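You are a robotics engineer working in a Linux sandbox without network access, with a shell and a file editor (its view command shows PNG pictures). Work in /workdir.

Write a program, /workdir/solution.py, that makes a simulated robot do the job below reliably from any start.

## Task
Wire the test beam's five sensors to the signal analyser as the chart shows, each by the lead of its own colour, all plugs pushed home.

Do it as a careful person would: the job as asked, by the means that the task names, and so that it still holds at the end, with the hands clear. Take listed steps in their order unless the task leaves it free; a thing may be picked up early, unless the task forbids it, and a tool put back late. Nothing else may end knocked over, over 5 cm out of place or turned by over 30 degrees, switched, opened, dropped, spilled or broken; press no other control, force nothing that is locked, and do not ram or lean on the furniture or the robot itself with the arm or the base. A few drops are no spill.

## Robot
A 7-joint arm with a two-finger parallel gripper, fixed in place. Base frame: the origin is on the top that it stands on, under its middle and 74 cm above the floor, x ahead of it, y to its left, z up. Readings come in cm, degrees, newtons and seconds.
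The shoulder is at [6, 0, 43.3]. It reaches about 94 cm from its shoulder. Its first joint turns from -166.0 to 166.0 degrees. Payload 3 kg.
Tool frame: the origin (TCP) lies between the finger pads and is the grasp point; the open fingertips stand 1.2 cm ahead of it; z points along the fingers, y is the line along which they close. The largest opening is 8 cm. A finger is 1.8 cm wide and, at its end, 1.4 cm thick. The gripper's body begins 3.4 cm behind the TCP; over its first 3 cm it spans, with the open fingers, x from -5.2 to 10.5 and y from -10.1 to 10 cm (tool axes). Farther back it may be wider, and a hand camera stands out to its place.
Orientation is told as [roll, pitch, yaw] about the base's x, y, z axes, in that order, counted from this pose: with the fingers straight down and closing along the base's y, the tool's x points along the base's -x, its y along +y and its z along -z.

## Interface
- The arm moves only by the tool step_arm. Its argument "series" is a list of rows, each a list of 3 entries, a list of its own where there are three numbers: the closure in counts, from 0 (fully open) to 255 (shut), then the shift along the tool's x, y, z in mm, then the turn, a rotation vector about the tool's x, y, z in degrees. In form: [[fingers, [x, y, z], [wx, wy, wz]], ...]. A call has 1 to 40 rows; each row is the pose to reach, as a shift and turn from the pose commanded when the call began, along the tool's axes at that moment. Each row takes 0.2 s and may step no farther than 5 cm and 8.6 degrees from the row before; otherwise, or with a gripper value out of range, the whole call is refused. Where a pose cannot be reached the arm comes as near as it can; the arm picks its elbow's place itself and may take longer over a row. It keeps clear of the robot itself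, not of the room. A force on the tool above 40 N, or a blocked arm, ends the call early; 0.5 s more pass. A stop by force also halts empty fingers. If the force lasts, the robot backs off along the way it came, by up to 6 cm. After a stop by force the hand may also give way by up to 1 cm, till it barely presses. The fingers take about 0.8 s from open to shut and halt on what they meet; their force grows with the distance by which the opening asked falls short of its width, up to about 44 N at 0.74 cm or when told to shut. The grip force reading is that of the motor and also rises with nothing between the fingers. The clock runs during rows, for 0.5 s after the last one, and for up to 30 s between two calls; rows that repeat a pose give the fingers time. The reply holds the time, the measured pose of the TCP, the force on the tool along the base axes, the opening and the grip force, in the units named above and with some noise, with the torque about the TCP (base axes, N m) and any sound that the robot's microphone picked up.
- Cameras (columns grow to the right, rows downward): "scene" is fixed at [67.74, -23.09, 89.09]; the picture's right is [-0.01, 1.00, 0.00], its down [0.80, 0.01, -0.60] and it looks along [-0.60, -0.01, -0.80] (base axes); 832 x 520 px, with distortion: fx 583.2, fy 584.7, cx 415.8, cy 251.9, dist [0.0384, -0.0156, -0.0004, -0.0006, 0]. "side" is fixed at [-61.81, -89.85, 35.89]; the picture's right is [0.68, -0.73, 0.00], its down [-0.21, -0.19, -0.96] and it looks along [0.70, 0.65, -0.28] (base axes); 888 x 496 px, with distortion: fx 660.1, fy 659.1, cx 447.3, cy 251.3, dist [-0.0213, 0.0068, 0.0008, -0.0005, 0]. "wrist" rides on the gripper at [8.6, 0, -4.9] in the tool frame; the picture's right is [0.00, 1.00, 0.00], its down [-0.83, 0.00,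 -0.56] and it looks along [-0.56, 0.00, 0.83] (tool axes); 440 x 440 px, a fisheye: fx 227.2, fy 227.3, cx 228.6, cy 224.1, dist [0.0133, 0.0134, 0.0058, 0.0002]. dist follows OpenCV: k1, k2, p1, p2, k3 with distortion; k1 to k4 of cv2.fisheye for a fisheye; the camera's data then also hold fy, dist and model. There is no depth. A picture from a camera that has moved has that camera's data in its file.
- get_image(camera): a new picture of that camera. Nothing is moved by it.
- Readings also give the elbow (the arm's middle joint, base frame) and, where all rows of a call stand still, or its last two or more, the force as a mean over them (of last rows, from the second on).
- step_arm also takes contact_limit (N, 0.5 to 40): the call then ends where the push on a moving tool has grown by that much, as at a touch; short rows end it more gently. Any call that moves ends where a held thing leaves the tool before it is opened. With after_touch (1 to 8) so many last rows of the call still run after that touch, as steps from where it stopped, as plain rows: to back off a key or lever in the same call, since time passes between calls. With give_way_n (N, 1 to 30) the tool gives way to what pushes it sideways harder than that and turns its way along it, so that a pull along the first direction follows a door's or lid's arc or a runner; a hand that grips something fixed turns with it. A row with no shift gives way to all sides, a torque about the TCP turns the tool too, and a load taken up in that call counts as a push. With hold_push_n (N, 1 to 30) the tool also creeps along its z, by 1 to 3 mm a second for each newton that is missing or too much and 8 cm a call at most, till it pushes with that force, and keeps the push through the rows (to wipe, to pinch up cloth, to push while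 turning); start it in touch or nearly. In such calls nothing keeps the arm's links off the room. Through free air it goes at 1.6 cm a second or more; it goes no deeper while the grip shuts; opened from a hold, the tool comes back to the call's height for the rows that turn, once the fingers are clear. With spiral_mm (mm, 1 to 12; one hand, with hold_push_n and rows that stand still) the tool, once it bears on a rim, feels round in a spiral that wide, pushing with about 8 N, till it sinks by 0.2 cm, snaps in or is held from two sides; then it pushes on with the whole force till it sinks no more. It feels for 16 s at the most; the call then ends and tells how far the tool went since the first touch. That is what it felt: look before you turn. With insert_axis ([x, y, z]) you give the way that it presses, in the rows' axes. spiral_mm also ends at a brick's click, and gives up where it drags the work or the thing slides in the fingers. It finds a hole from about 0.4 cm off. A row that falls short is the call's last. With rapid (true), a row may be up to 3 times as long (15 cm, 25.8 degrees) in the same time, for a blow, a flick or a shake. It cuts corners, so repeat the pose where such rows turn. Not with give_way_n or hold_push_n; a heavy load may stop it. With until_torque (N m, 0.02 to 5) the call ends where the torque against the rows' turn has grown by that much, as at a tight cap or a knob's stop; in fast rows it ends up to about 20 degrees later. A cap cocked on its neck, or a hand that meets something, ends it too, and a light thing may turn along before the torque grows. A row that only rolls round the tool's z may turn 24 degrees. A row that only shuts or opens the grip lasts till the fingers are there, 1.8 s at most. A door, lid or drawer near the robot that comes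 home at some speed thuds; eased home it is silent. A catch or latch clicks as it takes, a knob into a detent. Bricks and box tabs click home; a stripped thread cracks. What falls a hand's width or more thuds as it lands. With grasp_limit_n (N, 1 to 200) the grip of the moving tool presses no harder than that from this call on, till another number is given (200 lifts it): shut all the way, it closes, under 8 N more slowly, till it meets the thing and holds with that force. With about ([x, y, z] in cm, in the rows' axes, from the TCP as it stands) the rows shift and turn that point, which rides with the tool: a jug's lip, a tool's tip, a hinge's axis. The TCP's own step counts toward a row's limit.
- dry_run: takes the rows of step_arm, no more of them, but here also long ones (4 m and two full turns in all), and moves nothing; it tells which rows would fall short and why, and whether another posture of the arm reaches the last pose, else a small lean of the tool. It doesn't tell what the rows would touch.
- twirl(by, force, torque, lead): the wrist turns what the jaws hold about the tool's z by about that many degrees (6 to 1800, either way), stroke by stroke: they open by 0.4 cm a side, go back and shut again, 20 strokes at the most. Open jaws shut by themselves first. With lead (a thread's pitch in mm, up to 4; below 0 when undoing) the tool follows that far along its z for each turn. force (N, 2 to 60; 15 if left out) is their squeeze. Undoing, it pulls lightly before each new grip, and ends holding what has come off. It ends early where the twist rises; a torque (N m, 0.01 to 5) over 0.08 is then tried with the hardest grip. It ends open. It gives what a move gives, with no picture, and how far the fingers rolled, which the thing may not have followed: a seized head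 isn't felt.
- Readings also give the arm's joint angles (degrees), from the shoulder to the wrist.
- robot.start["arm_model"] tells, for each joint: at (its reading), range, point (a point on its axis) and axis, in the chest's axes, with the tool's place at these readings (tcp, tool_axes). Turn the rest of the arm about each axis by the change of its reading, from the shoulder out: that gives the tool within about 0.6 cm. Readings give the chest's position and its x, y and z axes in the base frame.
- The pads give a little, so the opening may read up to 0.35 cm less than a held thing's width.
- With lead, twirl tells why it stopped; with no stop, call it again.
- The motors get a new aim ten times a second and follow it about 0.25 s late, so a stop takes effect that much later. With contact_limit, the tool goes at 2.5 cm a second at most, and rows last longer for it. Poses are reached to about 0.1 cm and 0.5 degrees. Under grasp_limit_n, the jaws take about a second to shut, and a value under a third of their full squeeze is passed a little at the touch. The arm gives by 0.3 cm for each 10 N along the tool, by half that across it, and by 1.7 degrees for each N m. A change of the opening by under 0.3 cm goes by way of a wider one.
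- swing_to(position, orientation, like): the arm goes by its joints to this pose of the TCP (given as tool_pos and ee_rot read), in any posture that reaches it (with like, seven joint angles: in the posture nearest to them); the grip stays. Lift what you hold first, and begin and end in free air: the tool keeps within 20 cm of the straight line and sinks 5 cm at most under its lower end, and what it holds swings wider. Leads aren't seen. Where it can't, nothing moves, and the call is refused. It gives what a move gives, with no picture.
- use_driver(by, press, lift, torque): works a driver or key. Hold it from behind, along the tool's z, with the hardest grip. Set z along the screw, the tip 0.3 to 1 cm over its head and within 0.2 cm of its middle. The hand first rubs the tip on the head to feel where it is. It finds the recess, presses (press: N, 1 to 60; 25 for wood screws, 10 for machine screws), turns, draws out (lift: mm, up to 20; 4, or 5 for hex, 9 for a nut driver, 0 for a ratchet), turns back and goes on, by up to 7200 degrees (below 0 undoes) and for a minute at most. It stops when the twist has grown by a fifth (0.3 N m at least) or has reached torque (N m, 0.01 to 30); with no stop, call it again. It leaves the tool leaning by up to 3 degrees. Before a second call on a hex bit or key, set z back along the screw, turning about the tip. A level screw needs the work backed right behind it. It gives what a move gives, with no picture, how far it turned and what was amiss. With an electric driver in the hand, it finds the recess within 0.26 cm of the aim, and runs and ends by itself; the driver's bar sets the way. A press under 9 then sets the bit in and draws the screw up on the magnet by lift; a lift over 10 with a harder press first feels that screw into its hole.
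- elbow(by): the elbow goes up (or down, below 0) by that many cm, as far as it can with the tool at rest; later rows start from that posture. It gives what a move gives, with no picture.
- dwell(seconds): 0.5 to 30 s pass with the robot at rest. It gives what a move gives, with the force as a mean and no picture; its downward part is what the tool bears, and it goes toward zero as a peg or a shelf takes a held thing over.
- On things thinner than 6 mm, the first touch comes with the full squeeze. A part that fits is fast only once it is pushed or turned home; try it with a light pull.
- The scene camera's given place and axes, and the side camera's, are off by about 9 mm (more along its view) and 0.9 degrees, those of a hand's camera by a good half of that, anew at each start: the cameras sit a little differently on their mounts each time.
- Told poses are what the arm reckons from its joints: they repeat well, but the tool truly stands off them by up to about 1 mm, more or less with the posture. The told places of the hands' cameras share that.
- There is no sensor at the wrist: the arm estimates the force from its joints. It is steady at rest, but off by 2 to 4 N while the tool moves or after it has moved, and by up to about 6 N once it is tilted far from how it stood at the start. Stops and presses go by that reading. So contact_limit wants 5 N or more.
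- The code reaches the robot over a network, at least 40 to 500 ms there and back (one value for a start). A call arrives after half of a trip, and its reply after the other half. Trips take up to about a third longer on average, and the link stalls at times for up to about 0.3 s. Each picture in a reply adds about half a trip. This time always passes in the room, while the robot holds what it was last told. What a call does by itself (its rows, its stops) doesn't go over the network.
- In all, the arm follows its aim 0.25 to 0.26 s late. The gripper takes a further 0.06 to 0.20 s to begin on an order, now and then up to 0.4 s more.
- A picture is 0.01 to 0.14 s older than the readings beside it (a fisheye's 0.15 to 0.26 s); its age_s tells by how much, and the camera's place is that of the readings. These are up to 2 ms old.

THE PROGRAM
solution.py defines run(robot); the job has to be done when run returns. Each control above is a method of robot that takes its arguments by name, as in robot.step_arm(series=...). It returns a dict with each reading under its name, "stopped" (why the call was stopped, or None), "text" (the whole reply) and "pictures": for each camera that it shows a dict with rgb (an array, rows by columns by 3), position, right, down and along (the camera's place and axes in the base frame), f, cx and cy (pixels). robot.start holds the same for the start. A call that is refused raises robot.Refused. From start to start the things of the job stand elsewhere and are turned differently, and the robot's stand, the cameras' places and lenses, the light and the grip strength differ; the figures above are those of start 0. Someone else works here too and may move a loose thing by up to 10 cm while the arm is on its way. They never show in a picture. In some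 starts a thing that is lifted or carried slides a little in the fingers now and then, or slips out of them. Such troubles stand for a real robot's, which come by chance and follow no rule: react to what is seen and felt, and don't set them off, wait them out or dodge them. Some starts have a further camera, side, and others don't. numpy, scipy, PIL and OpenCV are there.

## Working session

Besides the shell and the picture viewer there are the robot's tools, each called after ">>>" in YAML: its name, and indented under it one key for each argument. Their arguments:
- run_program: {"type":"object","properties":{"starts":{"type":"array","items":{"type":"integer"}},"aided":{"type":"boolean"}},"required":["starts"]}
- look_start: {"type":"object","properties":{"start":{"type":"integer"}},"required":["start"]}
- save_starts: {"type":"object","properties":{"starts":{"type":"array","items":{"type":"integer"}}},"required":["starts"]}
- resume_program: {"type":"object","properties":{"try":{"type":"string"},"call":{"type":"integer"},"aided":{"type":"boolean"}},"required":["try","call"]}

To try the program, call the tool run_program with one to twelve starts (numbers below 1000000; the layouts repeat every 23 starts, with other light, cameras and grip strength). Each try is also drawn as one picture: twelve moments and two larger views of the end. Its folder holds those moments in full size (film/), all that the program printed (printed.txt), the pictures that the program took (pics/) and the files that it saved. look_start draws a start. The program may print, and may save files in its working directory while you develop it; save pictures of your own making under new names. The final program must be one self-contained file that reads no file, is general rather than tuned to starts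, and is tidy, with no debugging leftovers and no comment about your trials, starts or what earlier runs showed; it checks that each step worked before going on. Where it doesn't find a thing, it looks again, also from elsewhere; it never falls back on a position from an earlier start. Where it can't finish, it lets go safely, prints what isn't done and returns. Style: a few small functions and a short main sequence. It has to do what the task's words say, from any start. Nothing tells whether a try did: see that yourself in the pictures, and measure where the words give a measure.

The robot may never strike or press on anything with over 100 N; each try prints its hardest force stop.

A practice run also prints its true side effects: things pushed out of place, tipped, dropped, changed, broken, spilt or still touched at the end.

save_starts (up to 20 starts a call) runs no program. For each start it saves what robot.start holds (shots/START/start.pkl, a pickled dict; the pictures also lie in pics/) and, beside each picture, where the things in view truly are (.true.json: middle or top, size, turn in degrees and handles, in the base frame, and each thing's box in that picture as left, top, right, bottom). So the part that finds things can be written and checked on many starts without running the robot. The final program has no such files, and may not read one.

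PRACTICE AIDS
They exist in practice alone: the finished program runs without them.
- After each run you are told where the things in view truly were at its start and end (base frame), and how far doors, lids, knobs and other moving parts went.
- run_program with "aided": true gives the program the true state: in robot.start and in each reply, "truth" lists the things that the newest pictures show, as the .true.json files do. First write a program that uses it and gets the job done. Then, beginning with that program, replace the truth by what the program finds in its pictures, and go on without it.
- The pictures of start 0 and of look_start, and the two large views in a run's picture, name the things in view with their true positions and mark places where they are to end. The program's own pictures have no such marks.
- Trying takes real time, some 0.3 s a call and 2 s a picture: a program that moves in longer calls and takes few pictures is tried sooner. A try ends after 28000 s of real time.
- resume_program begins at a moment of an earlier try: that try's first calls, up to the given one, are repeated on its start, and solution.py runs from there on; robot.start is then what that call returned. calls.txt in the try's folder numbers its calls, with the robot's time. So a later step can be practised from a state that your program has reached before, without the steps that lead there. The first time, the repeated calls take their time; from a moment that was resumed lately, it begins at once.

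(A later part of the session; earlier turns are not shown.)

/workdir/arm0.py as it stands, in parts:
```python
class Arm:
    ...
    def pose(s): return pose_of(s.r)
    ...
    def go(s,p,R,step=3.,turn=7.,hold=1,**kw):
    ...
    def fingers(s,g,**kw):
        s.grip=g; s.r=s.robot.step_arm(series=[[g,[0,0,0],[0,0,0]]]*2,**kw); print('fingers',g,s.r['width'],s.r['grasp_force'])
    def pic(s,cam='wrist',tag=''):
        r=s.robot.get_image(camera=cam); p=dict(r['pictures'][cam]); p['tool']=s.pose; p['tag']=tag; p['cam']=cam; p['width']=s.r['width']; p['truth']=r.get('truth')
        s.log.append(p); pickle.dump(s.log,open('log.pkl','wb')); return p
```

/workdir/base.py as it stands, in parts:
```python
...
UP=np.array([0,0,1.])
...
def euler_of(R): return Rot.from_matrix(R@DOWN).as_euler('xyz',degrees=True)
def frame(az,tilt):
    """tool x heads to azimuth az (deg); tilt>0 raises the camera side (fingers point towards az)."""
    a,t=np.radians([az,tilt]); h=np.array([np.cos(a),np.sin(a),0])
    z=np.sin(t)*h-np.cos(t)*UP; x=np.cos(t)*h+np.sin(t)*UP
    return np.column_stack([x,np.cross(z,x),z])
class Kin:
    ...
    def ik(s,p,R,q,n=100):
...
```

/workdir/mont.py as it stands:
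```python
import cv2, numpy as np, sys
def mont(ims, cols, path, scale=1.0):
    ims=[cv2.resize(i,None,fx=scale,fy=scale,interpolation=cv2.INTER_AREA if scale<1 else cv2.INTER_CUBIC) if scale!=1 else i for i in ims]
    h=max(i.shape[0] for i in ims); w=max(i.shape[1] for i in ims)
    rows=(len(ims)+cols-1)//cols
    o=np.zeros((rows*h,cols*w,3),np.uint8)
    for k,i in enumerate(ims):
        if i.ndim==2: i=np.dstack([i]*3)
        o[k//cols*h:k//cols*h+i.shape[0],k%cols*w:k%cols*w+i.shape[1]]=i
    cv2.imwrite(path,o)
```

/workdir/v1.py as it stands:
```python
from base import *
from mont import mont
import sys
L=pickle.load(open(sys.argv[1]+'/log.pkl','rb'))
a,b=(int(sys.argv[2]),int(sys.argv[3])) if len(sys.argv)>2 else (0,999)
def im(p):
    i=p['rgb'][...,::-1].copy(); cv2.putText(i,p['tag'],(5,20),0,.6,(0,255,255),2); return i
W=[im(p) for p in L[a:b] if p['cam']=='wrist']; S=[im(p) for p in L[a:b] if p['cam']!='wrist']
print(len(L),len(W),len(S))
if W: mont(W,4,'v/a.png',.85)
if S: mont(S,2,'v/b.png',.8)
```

View /workdir/v/a.png

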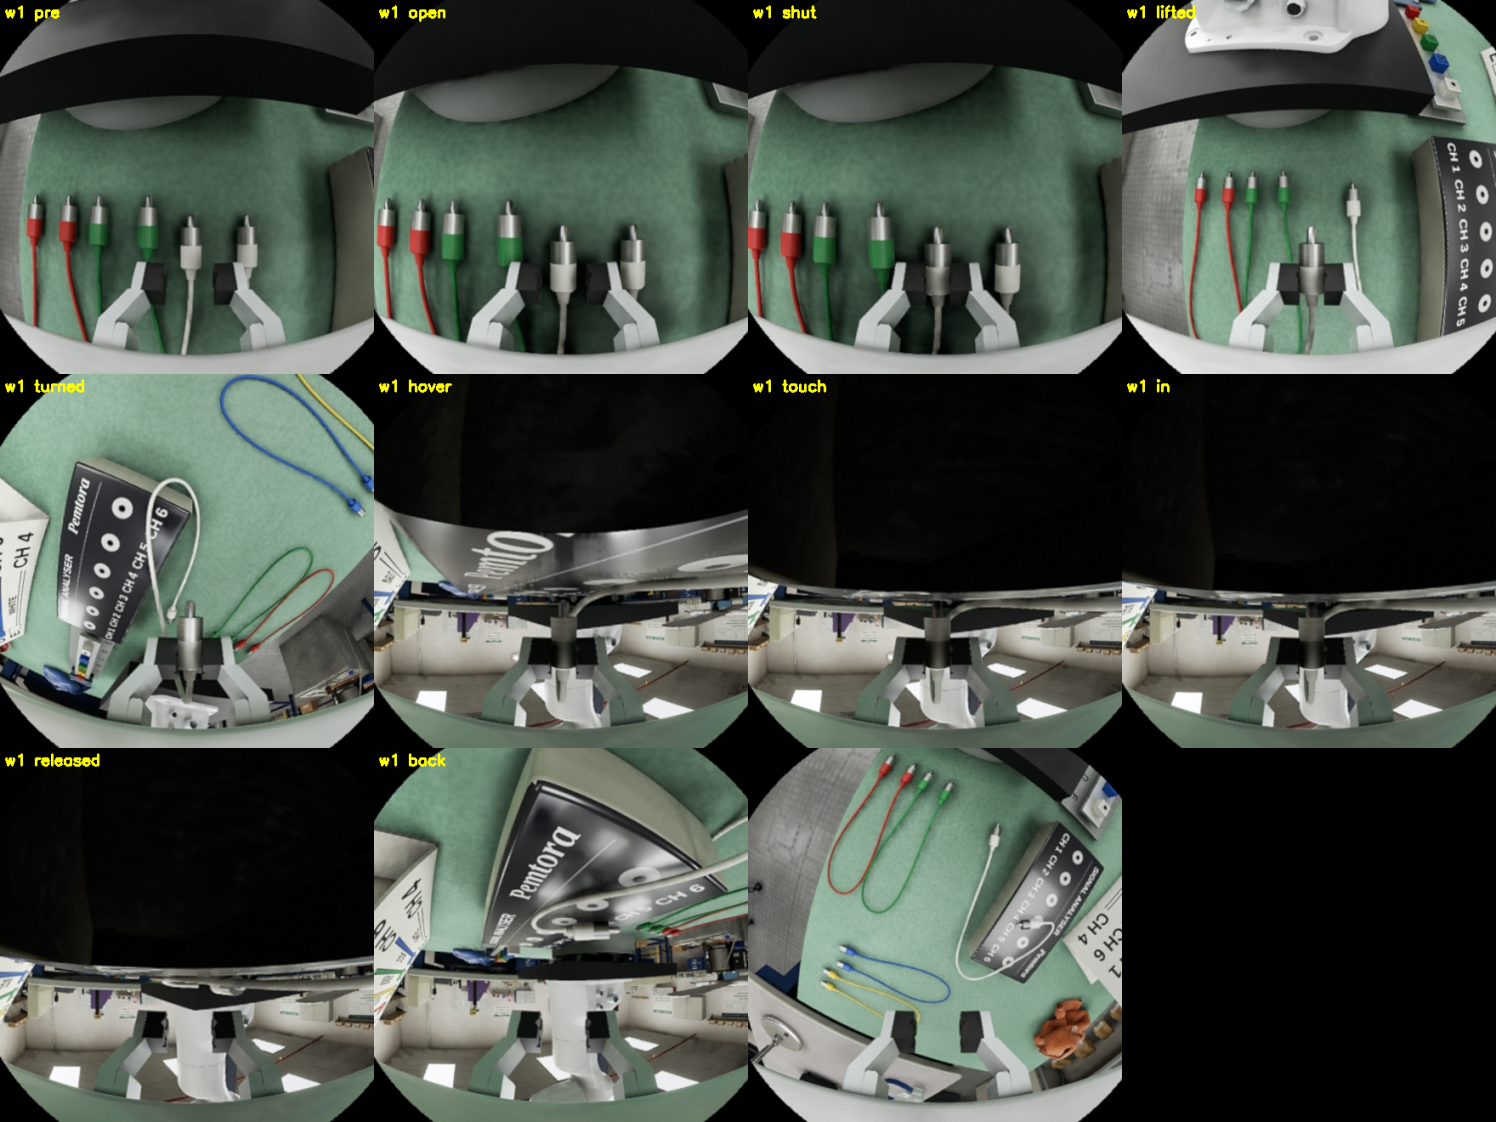

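View /workdir/v/b.png

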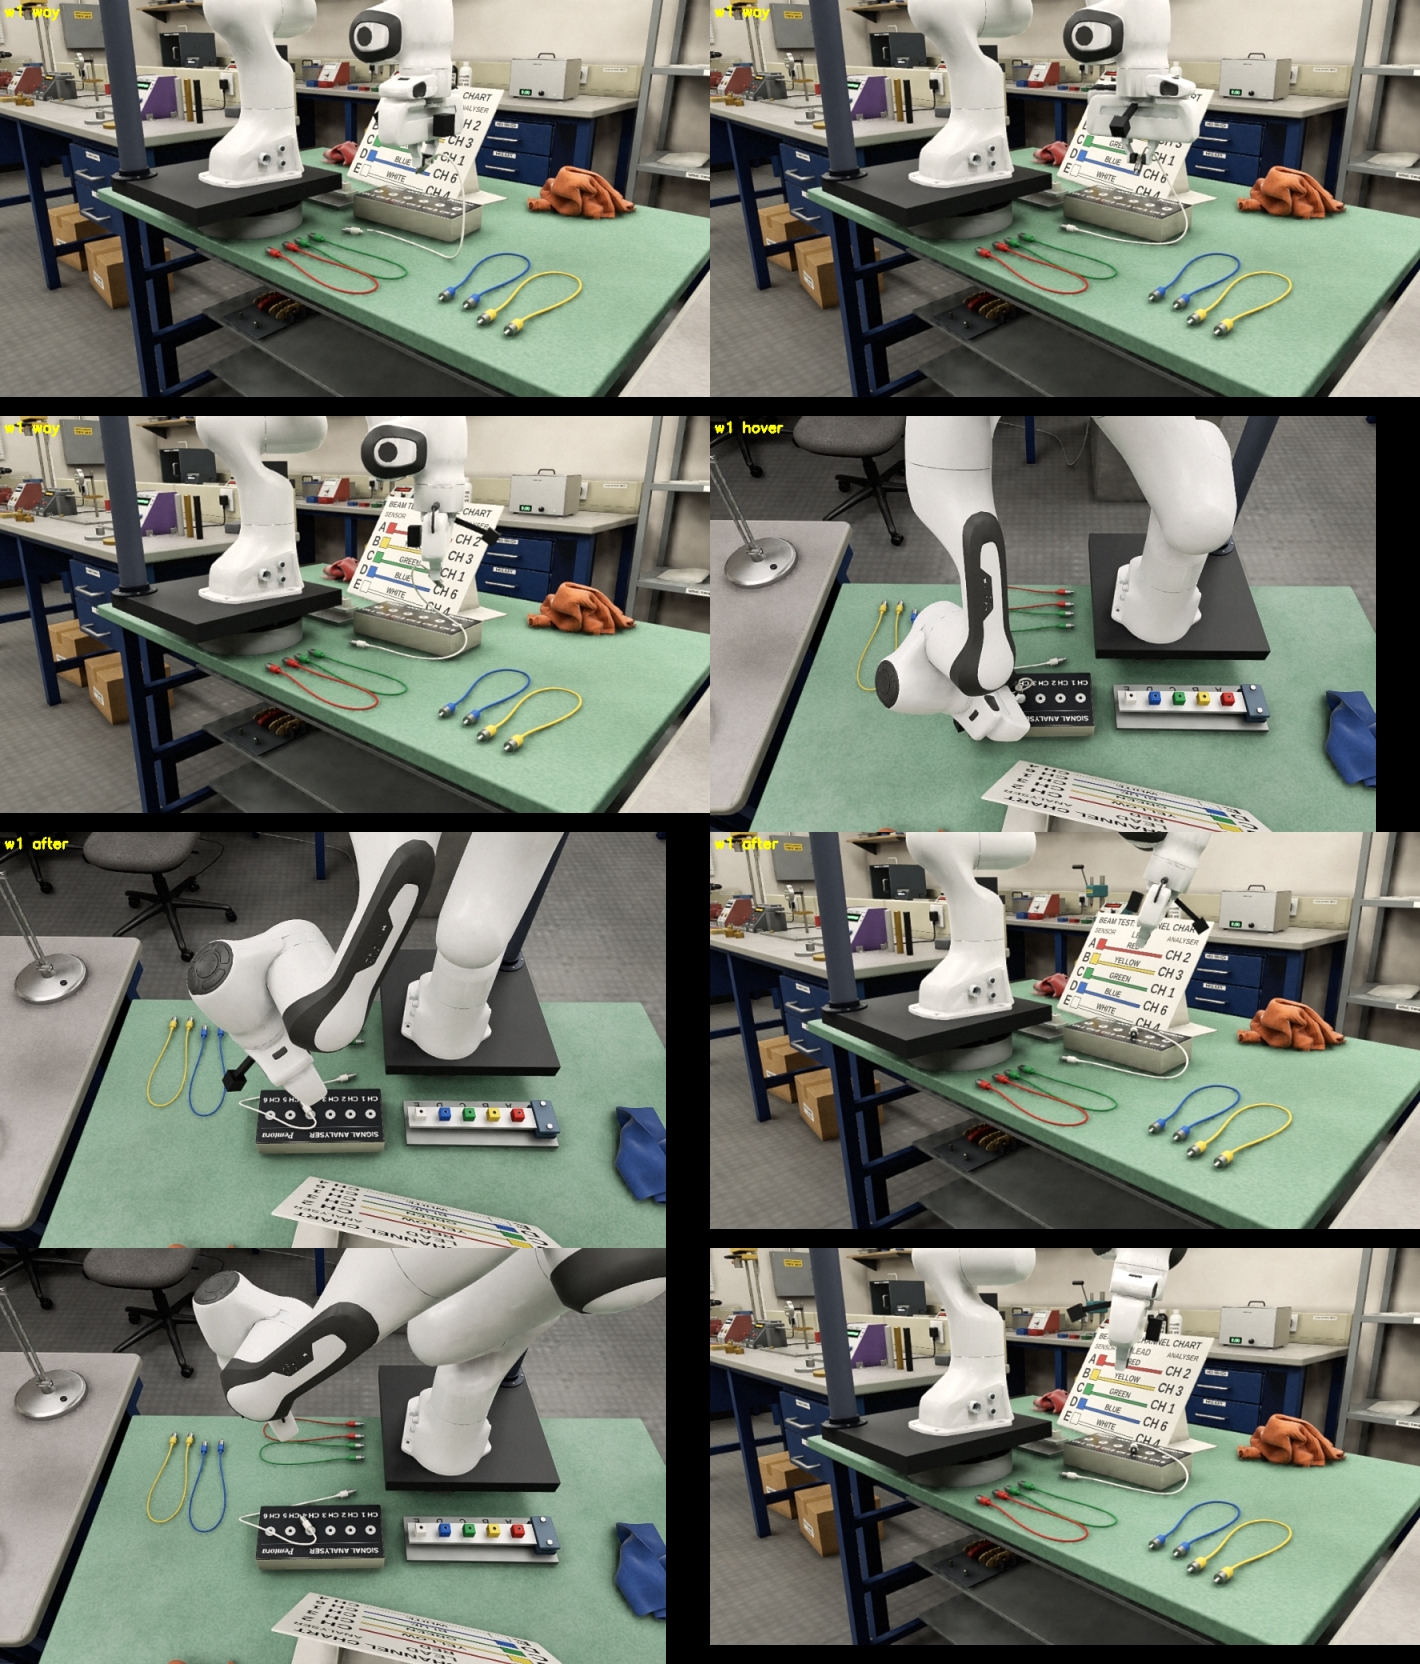

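```bash
cd /workdir; cat > e1.py <<'E'
TH=45
def still(a):
    r=a.robot.dwell(seconds=.5); a.r=r; return np.array(r.get('mean force',r['force']))
def shift(a,d,**kw):
    p,R=a.pose; v=(10*R.T@np.array(d,float)).tolist()
    a.r=a.robot.step_arm(series=[[a.grip,v,[0,0,0]]]*3,**kw)
def plug(a,c,az,sock,azi,tag,via):
    h=np.array([np.cos(np.radians(az)),np.sin(np.radians(az)),0]); R=frame(az,TH)
    along=-0.65
    contact=np.array([c[0],c[1],0])+along*h
    tcp=contact-0.21*h+UP*1.56
    a.fingers(188)
    a.go(tcp+UP*12-h*4,R)
    a.go(tcp+UP*3-h*1,R); a.pic(tag=tag+' pre')
    a.go(tcp+UP*.8,R,step=1);a.go(tcp+UP*.8,R,step=1)
    for k in range(9):
        shift(a,[0,0,-.1]); print('down',a.r['tool_pos'],a.r.get('mean force'))
        if a.r['mean force'][2]>7: break
    a.fingers(255); a.pic(tag=tag+' shut')
    p,Rm=a.pose
    tip=Rm.T@(np.array([c[0],c[1],.7])+2.25*h-p); axis=Rm.T@h
    print('tip',tip,axis)
    a.go(tcp+UP*10-h*5,R); a.pic(tag=tag+' lifted')
    a.go([6,-37,17],frame(az,0))
    for f in (.5,1):
        a.go([6,-37,17],frame(az+(280-az)*f,-20*f))
    Ri=frame(azi,TH-90)
    for v in via: a.go(v,Ri)
    a.pic('side',tag+' way')
    a.go(sock+UP*7-Ri@tip,Ri); a.pic(tag=tag+' above')
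    a.go(sock+UP*.3-Ri@tip,Ri,step=1);a.go(sock+UP*.3-Ri@tip,Ri,step=1); a.pic(tag=tag+' hover'); a.pic('side',tag+' hover')
    for k in range(22):
        shift(a,[0,0,-.1]); p,Rm=a.pose; print('in',(p+Rm@tip-sock).round(2),a.r.get('mean force'),a.r['wrist_torque'],[l for l in a.r['text'].split('\n') if 'sound' in l or 'click' in l or 'heard' in l])
        if a.r['mean force'][2]>22: break
    print(a.r['text']); a.pic(tag=tag+' in')
    for k in range(9):
        shift(a,[0,0,.1]); p,Rm=a.pose; print('out',(p+Rm@tip-sock).round(2),a.r.get('mean force'))
        if a.r['mean force'][2]<-5: break
    shift(a,[0,0,-.3]); print(a.r['mean force'])
    a.fingers(180); a.pic(tag=tag+' released')
    a.go(p-Rm[:,2]*6,Rm); a.pic(tag=tag+' back')
    a.go(p+UP*14,frame(azi,-35)); a.pic('scene',tag+' after');a.pic('side',tag+' after')
def run(robot):
    a=Arm(robot)
    a.go([0,-40,22],frame(120,10))
    plug(a,[-8.8,-18.9],90,np.array([23.0,-20.32,5.2]),345,'r1',[[14,-24,17]])
    a.go([15,-35,25],frame(270,0));a.go([10,-35,25],frame(120,10)); a.pic(); a.pic('scene');a.pic('side')
E
cat base.py arm0.py e1.py > solution.py
```

```text
(no output)
```

>>> run_program:
  starts: [0]
  aided: true

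```text
start 0: the program ran to its end; ended at 91 s after 71 calls; force stops 0; side effects: none; picture: runs/007_start0/film.png
truly, at the start (base frame, cm): red lead middle [-7.1, -31.8, 0.3]; red plug middle [-8.8, -18.9, 0.7], turned 180.0 degrees; red plug middle [-4.8, -18.9, 0.7], turned 0.0 degrees; yellow lead middle [9.3, -60.9, 0.3]; yellow plug middle [-3.6, -62.9, 0.7], turned -90.0 degrees; yellow plug middle [-3.6, -58.9, 0.7], turned 90.0 degrees; green lead middle [0.0, -31.9, 0.3]; green plug middle [-2.0, -18.9, 0.7], turned 180.0 degrees; green plug middle [1.9, -18.9, 0.7], turned 0.0 degrees; blue lead middle [11.5, -51.8, 0.3]; blue plug middle [-1.1, -55.0, 0.7], turned -85.0 degrees; blue plug middle [-1.5, -51.0, 0.7], turned 96.0 degrees; white lead middle [7.1, -33.2, 0.3]; white plug middle [5.0, -20.2, 0.7], turned 180.0 degrees; white plug middle [8.9, -20.3, 0.7], turned 0.0 degrees
truly, at the end (base frame, cm): red lead middle [11.8, -20.5, 3.8]; red plug middle [23.0, -20.3, 6.5], turned 166.0 degrees; red plug middle [-6.4, -21.0, 0.7], turned -108.0 degrees; yellow lead middle [9.3, -60.9, 0.3]; yellow plug middle [-3.6, -62.9, 0.7], turned -90.0 degrees; yellow plug middle [-3.6, -58.9, 0.7], turned 90.0 degrees; green lead middle [0.0, -31.8, 0.3]; green plug middle [-2.4, -18.8, 0.7], turned -180.0 degrees; green plug middle [2.0, -18.9, 0.7], turned 4.0 degrees; blue lead middle [11.5, -51.8, 0.3]; blue plug middle [-1.1, -55.0, 0.7], turned -85.0 degrees; blue plug middle [-1.5, -51.0, 0.7], turned 96.0 degrees; white lead middle [7.3, -33.1, 0.3]; white plug middle [5.8, -20.2, 0.7], turned 175.0 degrees; white plug middle [8.9, -20.3, 0.7], turned 8.0 degrees; signal analyser middle [23.2, -26.3, 2.6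], turned -89.0 degrees
]
in [ 0.02 -0.05  0.05] [-0.95, 3.27, 1.6] [-0.02, -0.09, 0.29] []
in [ 0.03  0.02 -0.03] [-0.68, 3.76, 1.87] [0.06, -0.18, 0.14] []
in [ 0.04  0.04 -0.07] [-0.48, 4.17, 2.94] [0.06, -0.2, 0.14] []
in [ 0.04  0.05 -0.17] [-1.27, 4.51, 4.46] [-0.07, -0.17, 0.12] []
in [ 0.05  0.04 -0.21] [-1.17, 4.54, 5.54] [-0.09, -0.2, 0.15] []
in [ 0.05  0.06 -0.31] [-0.91, 5.0, 5.87] [-0.11, -0.12, 0.27] []
in [ 0.04  0.04 -0.36] [-1.09, 4.83, 6.81] [-0.13, -0.05, 0.29] []
in [ 0.04  0.03 -0.4 ] [-1.27, 4.79, 8.11] [-0.06, 0.01, 0.22] []
in [ 0.05  0.02 -0.46] [-0.73, 5.01, 9.85] [-0.04, 0.09, 0.29] []
in [ 0.06  0.02 -0.61] [-0.49, 5.64, 9.18] [0.04, 0.12, 0.41] []
in [ 0.06  0.05 -0.75] [-1.2, 5.6, 7.85] [0.11, 0.03, 0.3] []
in [ 0.04  0.05 -0.84] [-0.75, 5.1, 7.06] [0.32, -0.01, 0.24] ['heard: snap']
in [ 0.06  0.04 -0.92] [-1.19, 4.93, 9.86] [0.34, -0.05, 0.14] []
in [ 0.06  0.03 -0.92] [-2.03, 5.51, 12.33] [0.31, -0.19, 0.14] []
in [ 0.06  0.03 -0.92] [-2.56, 5.91, 16.84] [0.31, -0.21, 0.21] []
in [ 0.05  0.04 -0.92] [-3.25, 6.2, 20.88] [0.36, -0.12, 0.16] []
in [ 0.06  0.03 -0.92] [-3.99, 6.65, 24.91] [0.33, -0.02, 0.17] []
t: 65.4
tool_pos: [23.87, -20.46, 7.44]
ee_rot: [0.1, -45.3, 164.7]
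force: [-3.9, 6.6, 24.9]
mean force: [-3.99, 6.65, 24.91]
wrist_torque: [0.33, -0.02, 0.17]
width: 1.26
grasp_force: 44.4
joint angles: [-89.4, 44.0, 40.9, 141.2, -53.9, 67.5, -160.7]
elbow: [11.69, -26.39, 61.7]
joints allow a turn about the tool's z of: [360.0, -50.0]
chest position: [-0.0, -0.0, 43.3]
chest axes: [[1.0, 0.0, 0.0002], [0.0, 1.0, -0.0002], [-0.0002, 0.0002, 1.0]]
out [ 0.05  0.03 -0.92] [-3.55, 6.21, 20.95]
out [ 0.06  0.02 -0.92] [-2.93, 5.79, 17.21]
out [ 0.07  0.02 -0.92] [-2.46, 5.46, 12.98]
out [ 0.07  0.02 -0.92] [-1.9, 5.06, 8.76]
out [ 0.06  0.02 -0.92] [-1.7, 4.48, 4.51]
out [ 0.07  0.02 -0.92] [-1.12, 4.53, 0.92]
out [ 0.07  0.02 -0.92] [-0.64, 4.26, -2.91]
out [ 0.06  0.02 -0.91] [-0.11, 3.42, -6.74]
[-0.81, 4.53, 5.48]
fingers 180 2.37 0.1
go [ 27.9 -21.6  11.7] err [-0.01  0.   -0.05] 0.1 q [-89.4, 39.6, 46.9, 138.4, -46.2, 71.8, -164.5] F [0.1, 0.9, 0.0] None t 79.8
go [ 23.8 -20.5  21.5] err [-0.04 -0.04 -0.04] 0.5 q [-109.7, -5.1, 70.0, 158.2, -12.3, 55.8, -196.2] F [0.5, 1.9, -0.5] None t 81.8
go [ 15 -35  25] err [-0.09  0.03 -0.11] 0.5 q [-118.5, -14.6, 47.7, 162.2, 22.3, 29.8, -181.0] F [-0.9, 1.0, 0.1] None t 85.5
go [ 10 -35  25] err [ 0.   -0.02 -0.06] 0.1 q [-154.0, -31.8, 79.0, 156.1, 38.7, 48.4, -50.1] F [0.0, 1.9, -0.9] None t 90.7
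```

```bash
cd /workdir; d=$(ls -d runs/* | tail -1); head -62 $d/printed.txt | cut -c1-170;python3 v1.py $d
```

```text
go [  0 -40  22] err [ 0.06 -0.03 -0.01] 0.0 q [-96.1, 3.4, -1.1, 149.9, -10.4, 35.1, -28.3] F [0.1, 0.7, 0.7] None t 2.6
fingers 188 2.14 0.0
go [ -8.8 -23.8  13.6] err [-0.05  0.02 -0.02] 0.2 q [-103.4, 20.5, -9.0, 147.5, -15.9, 55.5, -8.8] F [1.2, 0.2, -2.2] None t 6.5
go [ -8.8 -20.8   4.6] err [ 0.03  0.04 -0.01] 0.4 q [-105.1, 36.5, -9.0, 145.7, -17.5, 41.5, -6.8] F [0.8, 0.2, -1.9] None t 8.1
go [ -8.8 -19.8   2.4] err [0.08 0.02 0.05] 0.2 q [-104.6, 40.6, -9.6, 145.2, -18.0, 37.8, -5.8] F [-1.9, 1.0, -2.7] None t 9.8
go [ -8.8 -19.8   2.4] err [-0.1  -0.02 -0.01] 0.1 q [-104.7, 40.7, -9.7, 145.0, -18.0, 37.8, -5.9] F [-1.2, 1.0, -3.0] None t 10.8
down [-8.87, -19.79, 2.26] [-0.46, 0.46, -2.24]
down [-8.88, -19.79, 2.13] [0.27, -0.06, -1.68]
down [-8.86, -19.79, 2.04] [0.62, 0.27, -1.5]
down [-8.86, -19.8, 1.95] [0.01, 0.61, -1.38]
down [-8.89, -19.81, 1.84] [-0.24, 0.08, -1.41]
down [-8.88, -19.79, 1.75] [-0.57, 0.0, -2.09]
down [-8.87, -19.79, 1.64] [-0.05, 0.72, -2.17]
down [-8.86, -19.79, 1.54] [-0.19, 1.36, -2.24]
down [-8.87, -19.8, 1.51] [-0.03, 1.72, 0.39]
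fingers 255 1.26 43.6
tip [1.6620478  0.04732153 2.80748247] [ 0.70707986 -0.00749244  0.70709401]
go [ -8.8 -24.8  11.6] err [ 0.04  0.05 -0.02] 0.2 q [-103.8, 24.9, -7.9, 144.8, -15.3, 54.0, -8.3] F [0.0, 0.7, -1.5] None t 24.9
go [  6 -37  17] err [-0.02  0.03  0.08] 0.5 q [-94.0, 7.1, 3.7, 161.0, -0.4, 11.6, 0.1] F [-0.9, 1.7, 0.1] None t 27.4
go [  6 -37  17] err [-0.04 -0.01 -0.06] 0.3 q [-130.4, 9.7, 37.8, 159.4, 15.2, 15.1, -112.6] F [0.3, 0.5, -1.3] None t 31.0
go [  6 -37  17] err [ 0.06 -0.02  0.01] 0.4 q [-133.1, 16.2, 41.2, 147.0, -22.1, 42.6, -172.2] F [0.0, 1.4, 0.3] None t 34.6
go [ 14 -24  17] err [-0.05  0.    0.08] 0.3 q [-111.5, 15.0, 52.1, 156.8, -45.3, 62.9, -182.2] F [-1.8, -1.0, -0.3] None t 37.5
go [ 23.8 -20.5  15.4] err [-0.    0.07 -0.04] 0.3 q [-98.1, 29.4, 53.5, 147.4, -42.8, 70.5, -168.7] F [-0.6, 2.3, 0.1] None t 39.3
go [ 23.8 -20.5   8.7] err [-0.02 -0.04  0.01] 0.3 q [-89.9, 41.3, 42.0, 142.5, -52.3, 67.4, -162.2] F [-2.9, 2.2, 0.5] None t 41.7
go [ 23.8 -20.5   8.7] err [ 0.03 -0.05 -0.02] 0.4 q [-90.3, 41.2, 42.1, 142.6, -52.2, 66.8, -162.2] F [-1.0, 1.9, 1.8] None t 42.8
in [ 0.04 -0.05  0.14] [-0.6, 2.01, 0.84] [-0.19, -0.1, 0.28] []
in [ 0.02 -0.05  0.05] [-0.95, 3.27, 1.6] [-0.02, -0.09, 0.29] []
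in [ 0.03  0.02 -0.03] [-0.68, 3.76, 1.87] [0.06, -0.18, 0.14] []
in [ 0.04  0.04 -0.07] [-0.48, 4.17, 2.94] [0.06, -0.2, 0.14] []
in [ 0.04  0.05 -0.17] [-1.27, 4.51, 4.46] [-0.07, -0.17, 0.12] []
in [ 0.05  0.04 -0.21] [-1.17, 4.54, 5.54] [-0.09, -0.2, 0.15] []
in [ 0.05  0.06 -0.31] [-0.91, 5.0, 5.87] [-0.11, -0.12, 0.27] []
in [ 0.04  0.04 -0.36] [-1.09, 4.83, 6.81] [-0.13, -0.05, 0.29] []
in [ 0.04  0.03 -0.4 ] [-1.27, 4.79, 8.11] [-0.06, 0.01, 0.22] []
in [ 0.05  0.02 -0.46] [-0.73, 5.01, 9.85] [-0.04, 0.09, 0.29] []
in [ 0.06  0.02 -0.61] [-0.49, 5.64, 9.18] [0.04, 0.12, 0.41] []
in [ 0.06  0.05 -0.75] [-1.2, 5.6, 7.85] [0.11, 0.03, 0.3] []
in [ 0.04  0.05 -0.84] [-0.75, 5.1, 7.06] [0.32, -0.01, 0.24] ['heard: snap']
in [ 0.06  0.04 -0.92] [-1.19, 4.93, 9.86] [0.34, -0.05, 0.14] []
in [ 0.06  0.03 -0.92] [-2.03, 5.51, 12.33] [0.31, -0.19, 0.14] []
in [ 0.06  0.03 -0.92] [-2.56, 5.91, 16.84] [0.31, -0.21, 0.21] []
in [ 0.05  0.04 -0.92] [-3.25, 6.2, 20.88] [0.36, -0.12, 0.16] []
in [ 0.06  0.03 -0.92] [-3.99, 6.65, 24.91] [0.33, -0.02, 0.17] []
t: 65.4
tool_pos: [23.87, -20.46, 7.44]
ee_rot: [0.1, -45.3, 164.7]
force: [-3.9, 6.6, 24.9]
mean force: [-3.99, 6.65, 24.91]
wrist_torque: [0.33, -0.02, 0.17]
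width: 1.26
grasp_force: 44.4
joint angles: [-89.4, 44.0, 40.9, 141.2, -53.9, 67.5, -160.7]
elbow: [11.69, -26.39, 61.7]
joints allow a turn about the tool's z of: [360.0, -50.0]
chest position: [-0.0, -0.0, 43.3]
chest axes: [[1.0, 0.0, 0.0002], [0.0, 1.0, -0.0002], [-0.0002, 0.0002, 1.0]]
out [ 0.05  0.03 -0.92] [-3.55, 6.21, 20.95]
out [ 0.06  0.02 -0.92] [-2.93, 5.79, 17.21]
out [ 0.07  0.02 -0.92] [-2.46, 5.46, 12.98]
out [ 0.07  0.02 -0.92] [-1.9, 5.06, 8.76]
out [ 0.06  0.02 -0.92] [-1.7, 4.48, 4.51]
out [ 0.07  0.02 -0.92] [-1.12, 4.53, 0.92]
15 9 6
```

```bash
cd /workdir; python3 - <<'E'
from base import *
from mont import mont
L=pickle.load(open('runs/007_start0/log.pkl','rb'))
W=[p['rgb'][...,::-1] for p in L if p['cam']=='wrist']
S=[p['rgb'][...,::-1] for p in L if p['cam']!='wrist']
mont([W[2],W[3],W[4],W[7],S[0][0:440,250:690],S[1][0:440,250:690],S[5][0:440,250:690],W[8]],4,'v/a.png')
E
```

```text
(no output)
```

View /workdir/v/a.png

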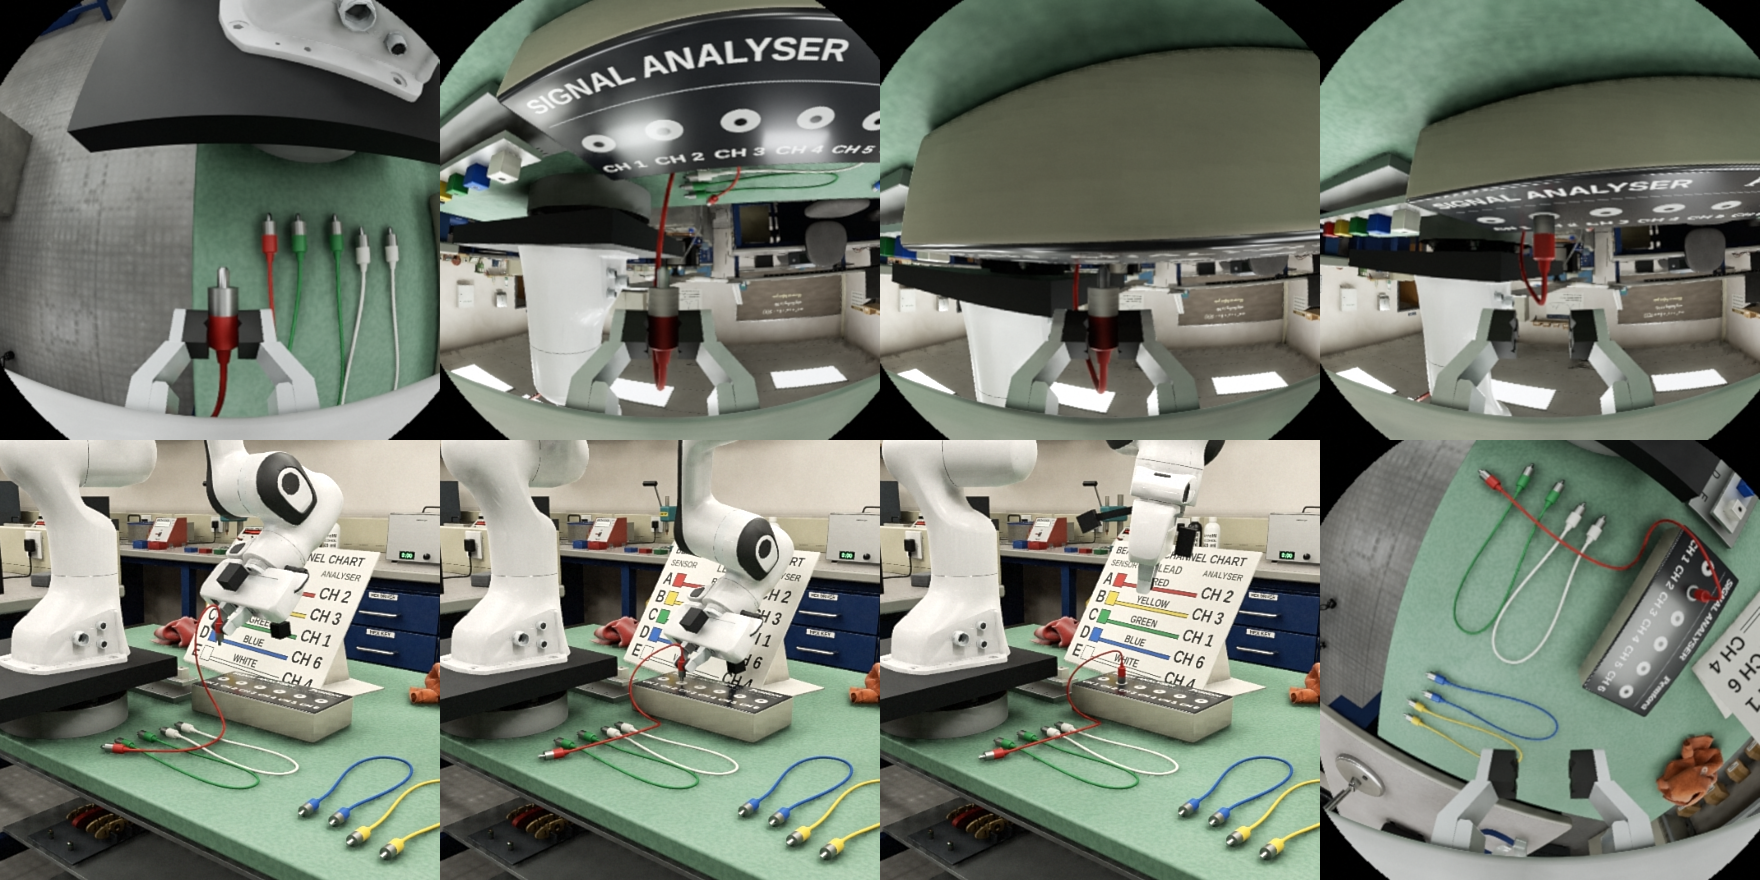

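```bash
cd /workdir; cat > e1.py <<'E'
def swing(a,p,R):
    b=np.degrees(np.arctan2(p[1],p[0]-6+6))
    az=np.degrees(np.arctan2(R[1,0],R[0,0]))
    q7=(180+b-az+215)%360-215
    q,ok=a.kin.ik(np.array(p,float),R,np.radians([b,10,0,150,0,35,q7]))
    t=time.time(); t0=a.r['t']
    try:
        a.r=a.robot.swing_to(position=list(map(float,p)),orientation=euler_of(R).tolist(),like=np.degrees(q).tolist())
    except a.robot.Refused as e: print('refused',e)
    print('swing',ok,np.degrees(q).round(),a.r['joint angles'],(a.pose[0]-p).round(2),'sim',round(a.r['t']-t0,1),'real',round(time.time()-t,1))
def run(robot):
    a=Arm(robot); T=time.time()
    for p,az,tilt in [([28,-32,32],170,0),([26,-12,20],175,35),([27,5,15],195,40),([24,-27,15],140,35),([12,-30,16],85,15),([4,-42,22],180,25),([0,-55,8],180,45),([0,-23,8],90,45),([14,-36,20],290,-30),([23,-22,16],340,-45),([23,2,15],355,-45)]:
        if tilt==45 or p[0]==14: swing(a,a.pose[0]*[1,1,0]+[0,0,20],a.pose[1]) if a.pose[0][2]<15 else None
        if p==[0,-23,8]: swing(a,[0,-30,16],frame(az,tilt))
        swing(a,p,frame(az,tilt)); t=time.time(); a.pic(); print('pic',round(time.time()-t,1))
    print(time.time()-T,time.time())
E
cat base.py arm0.py e1.py > solution.py
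```

```text
(no output)
```

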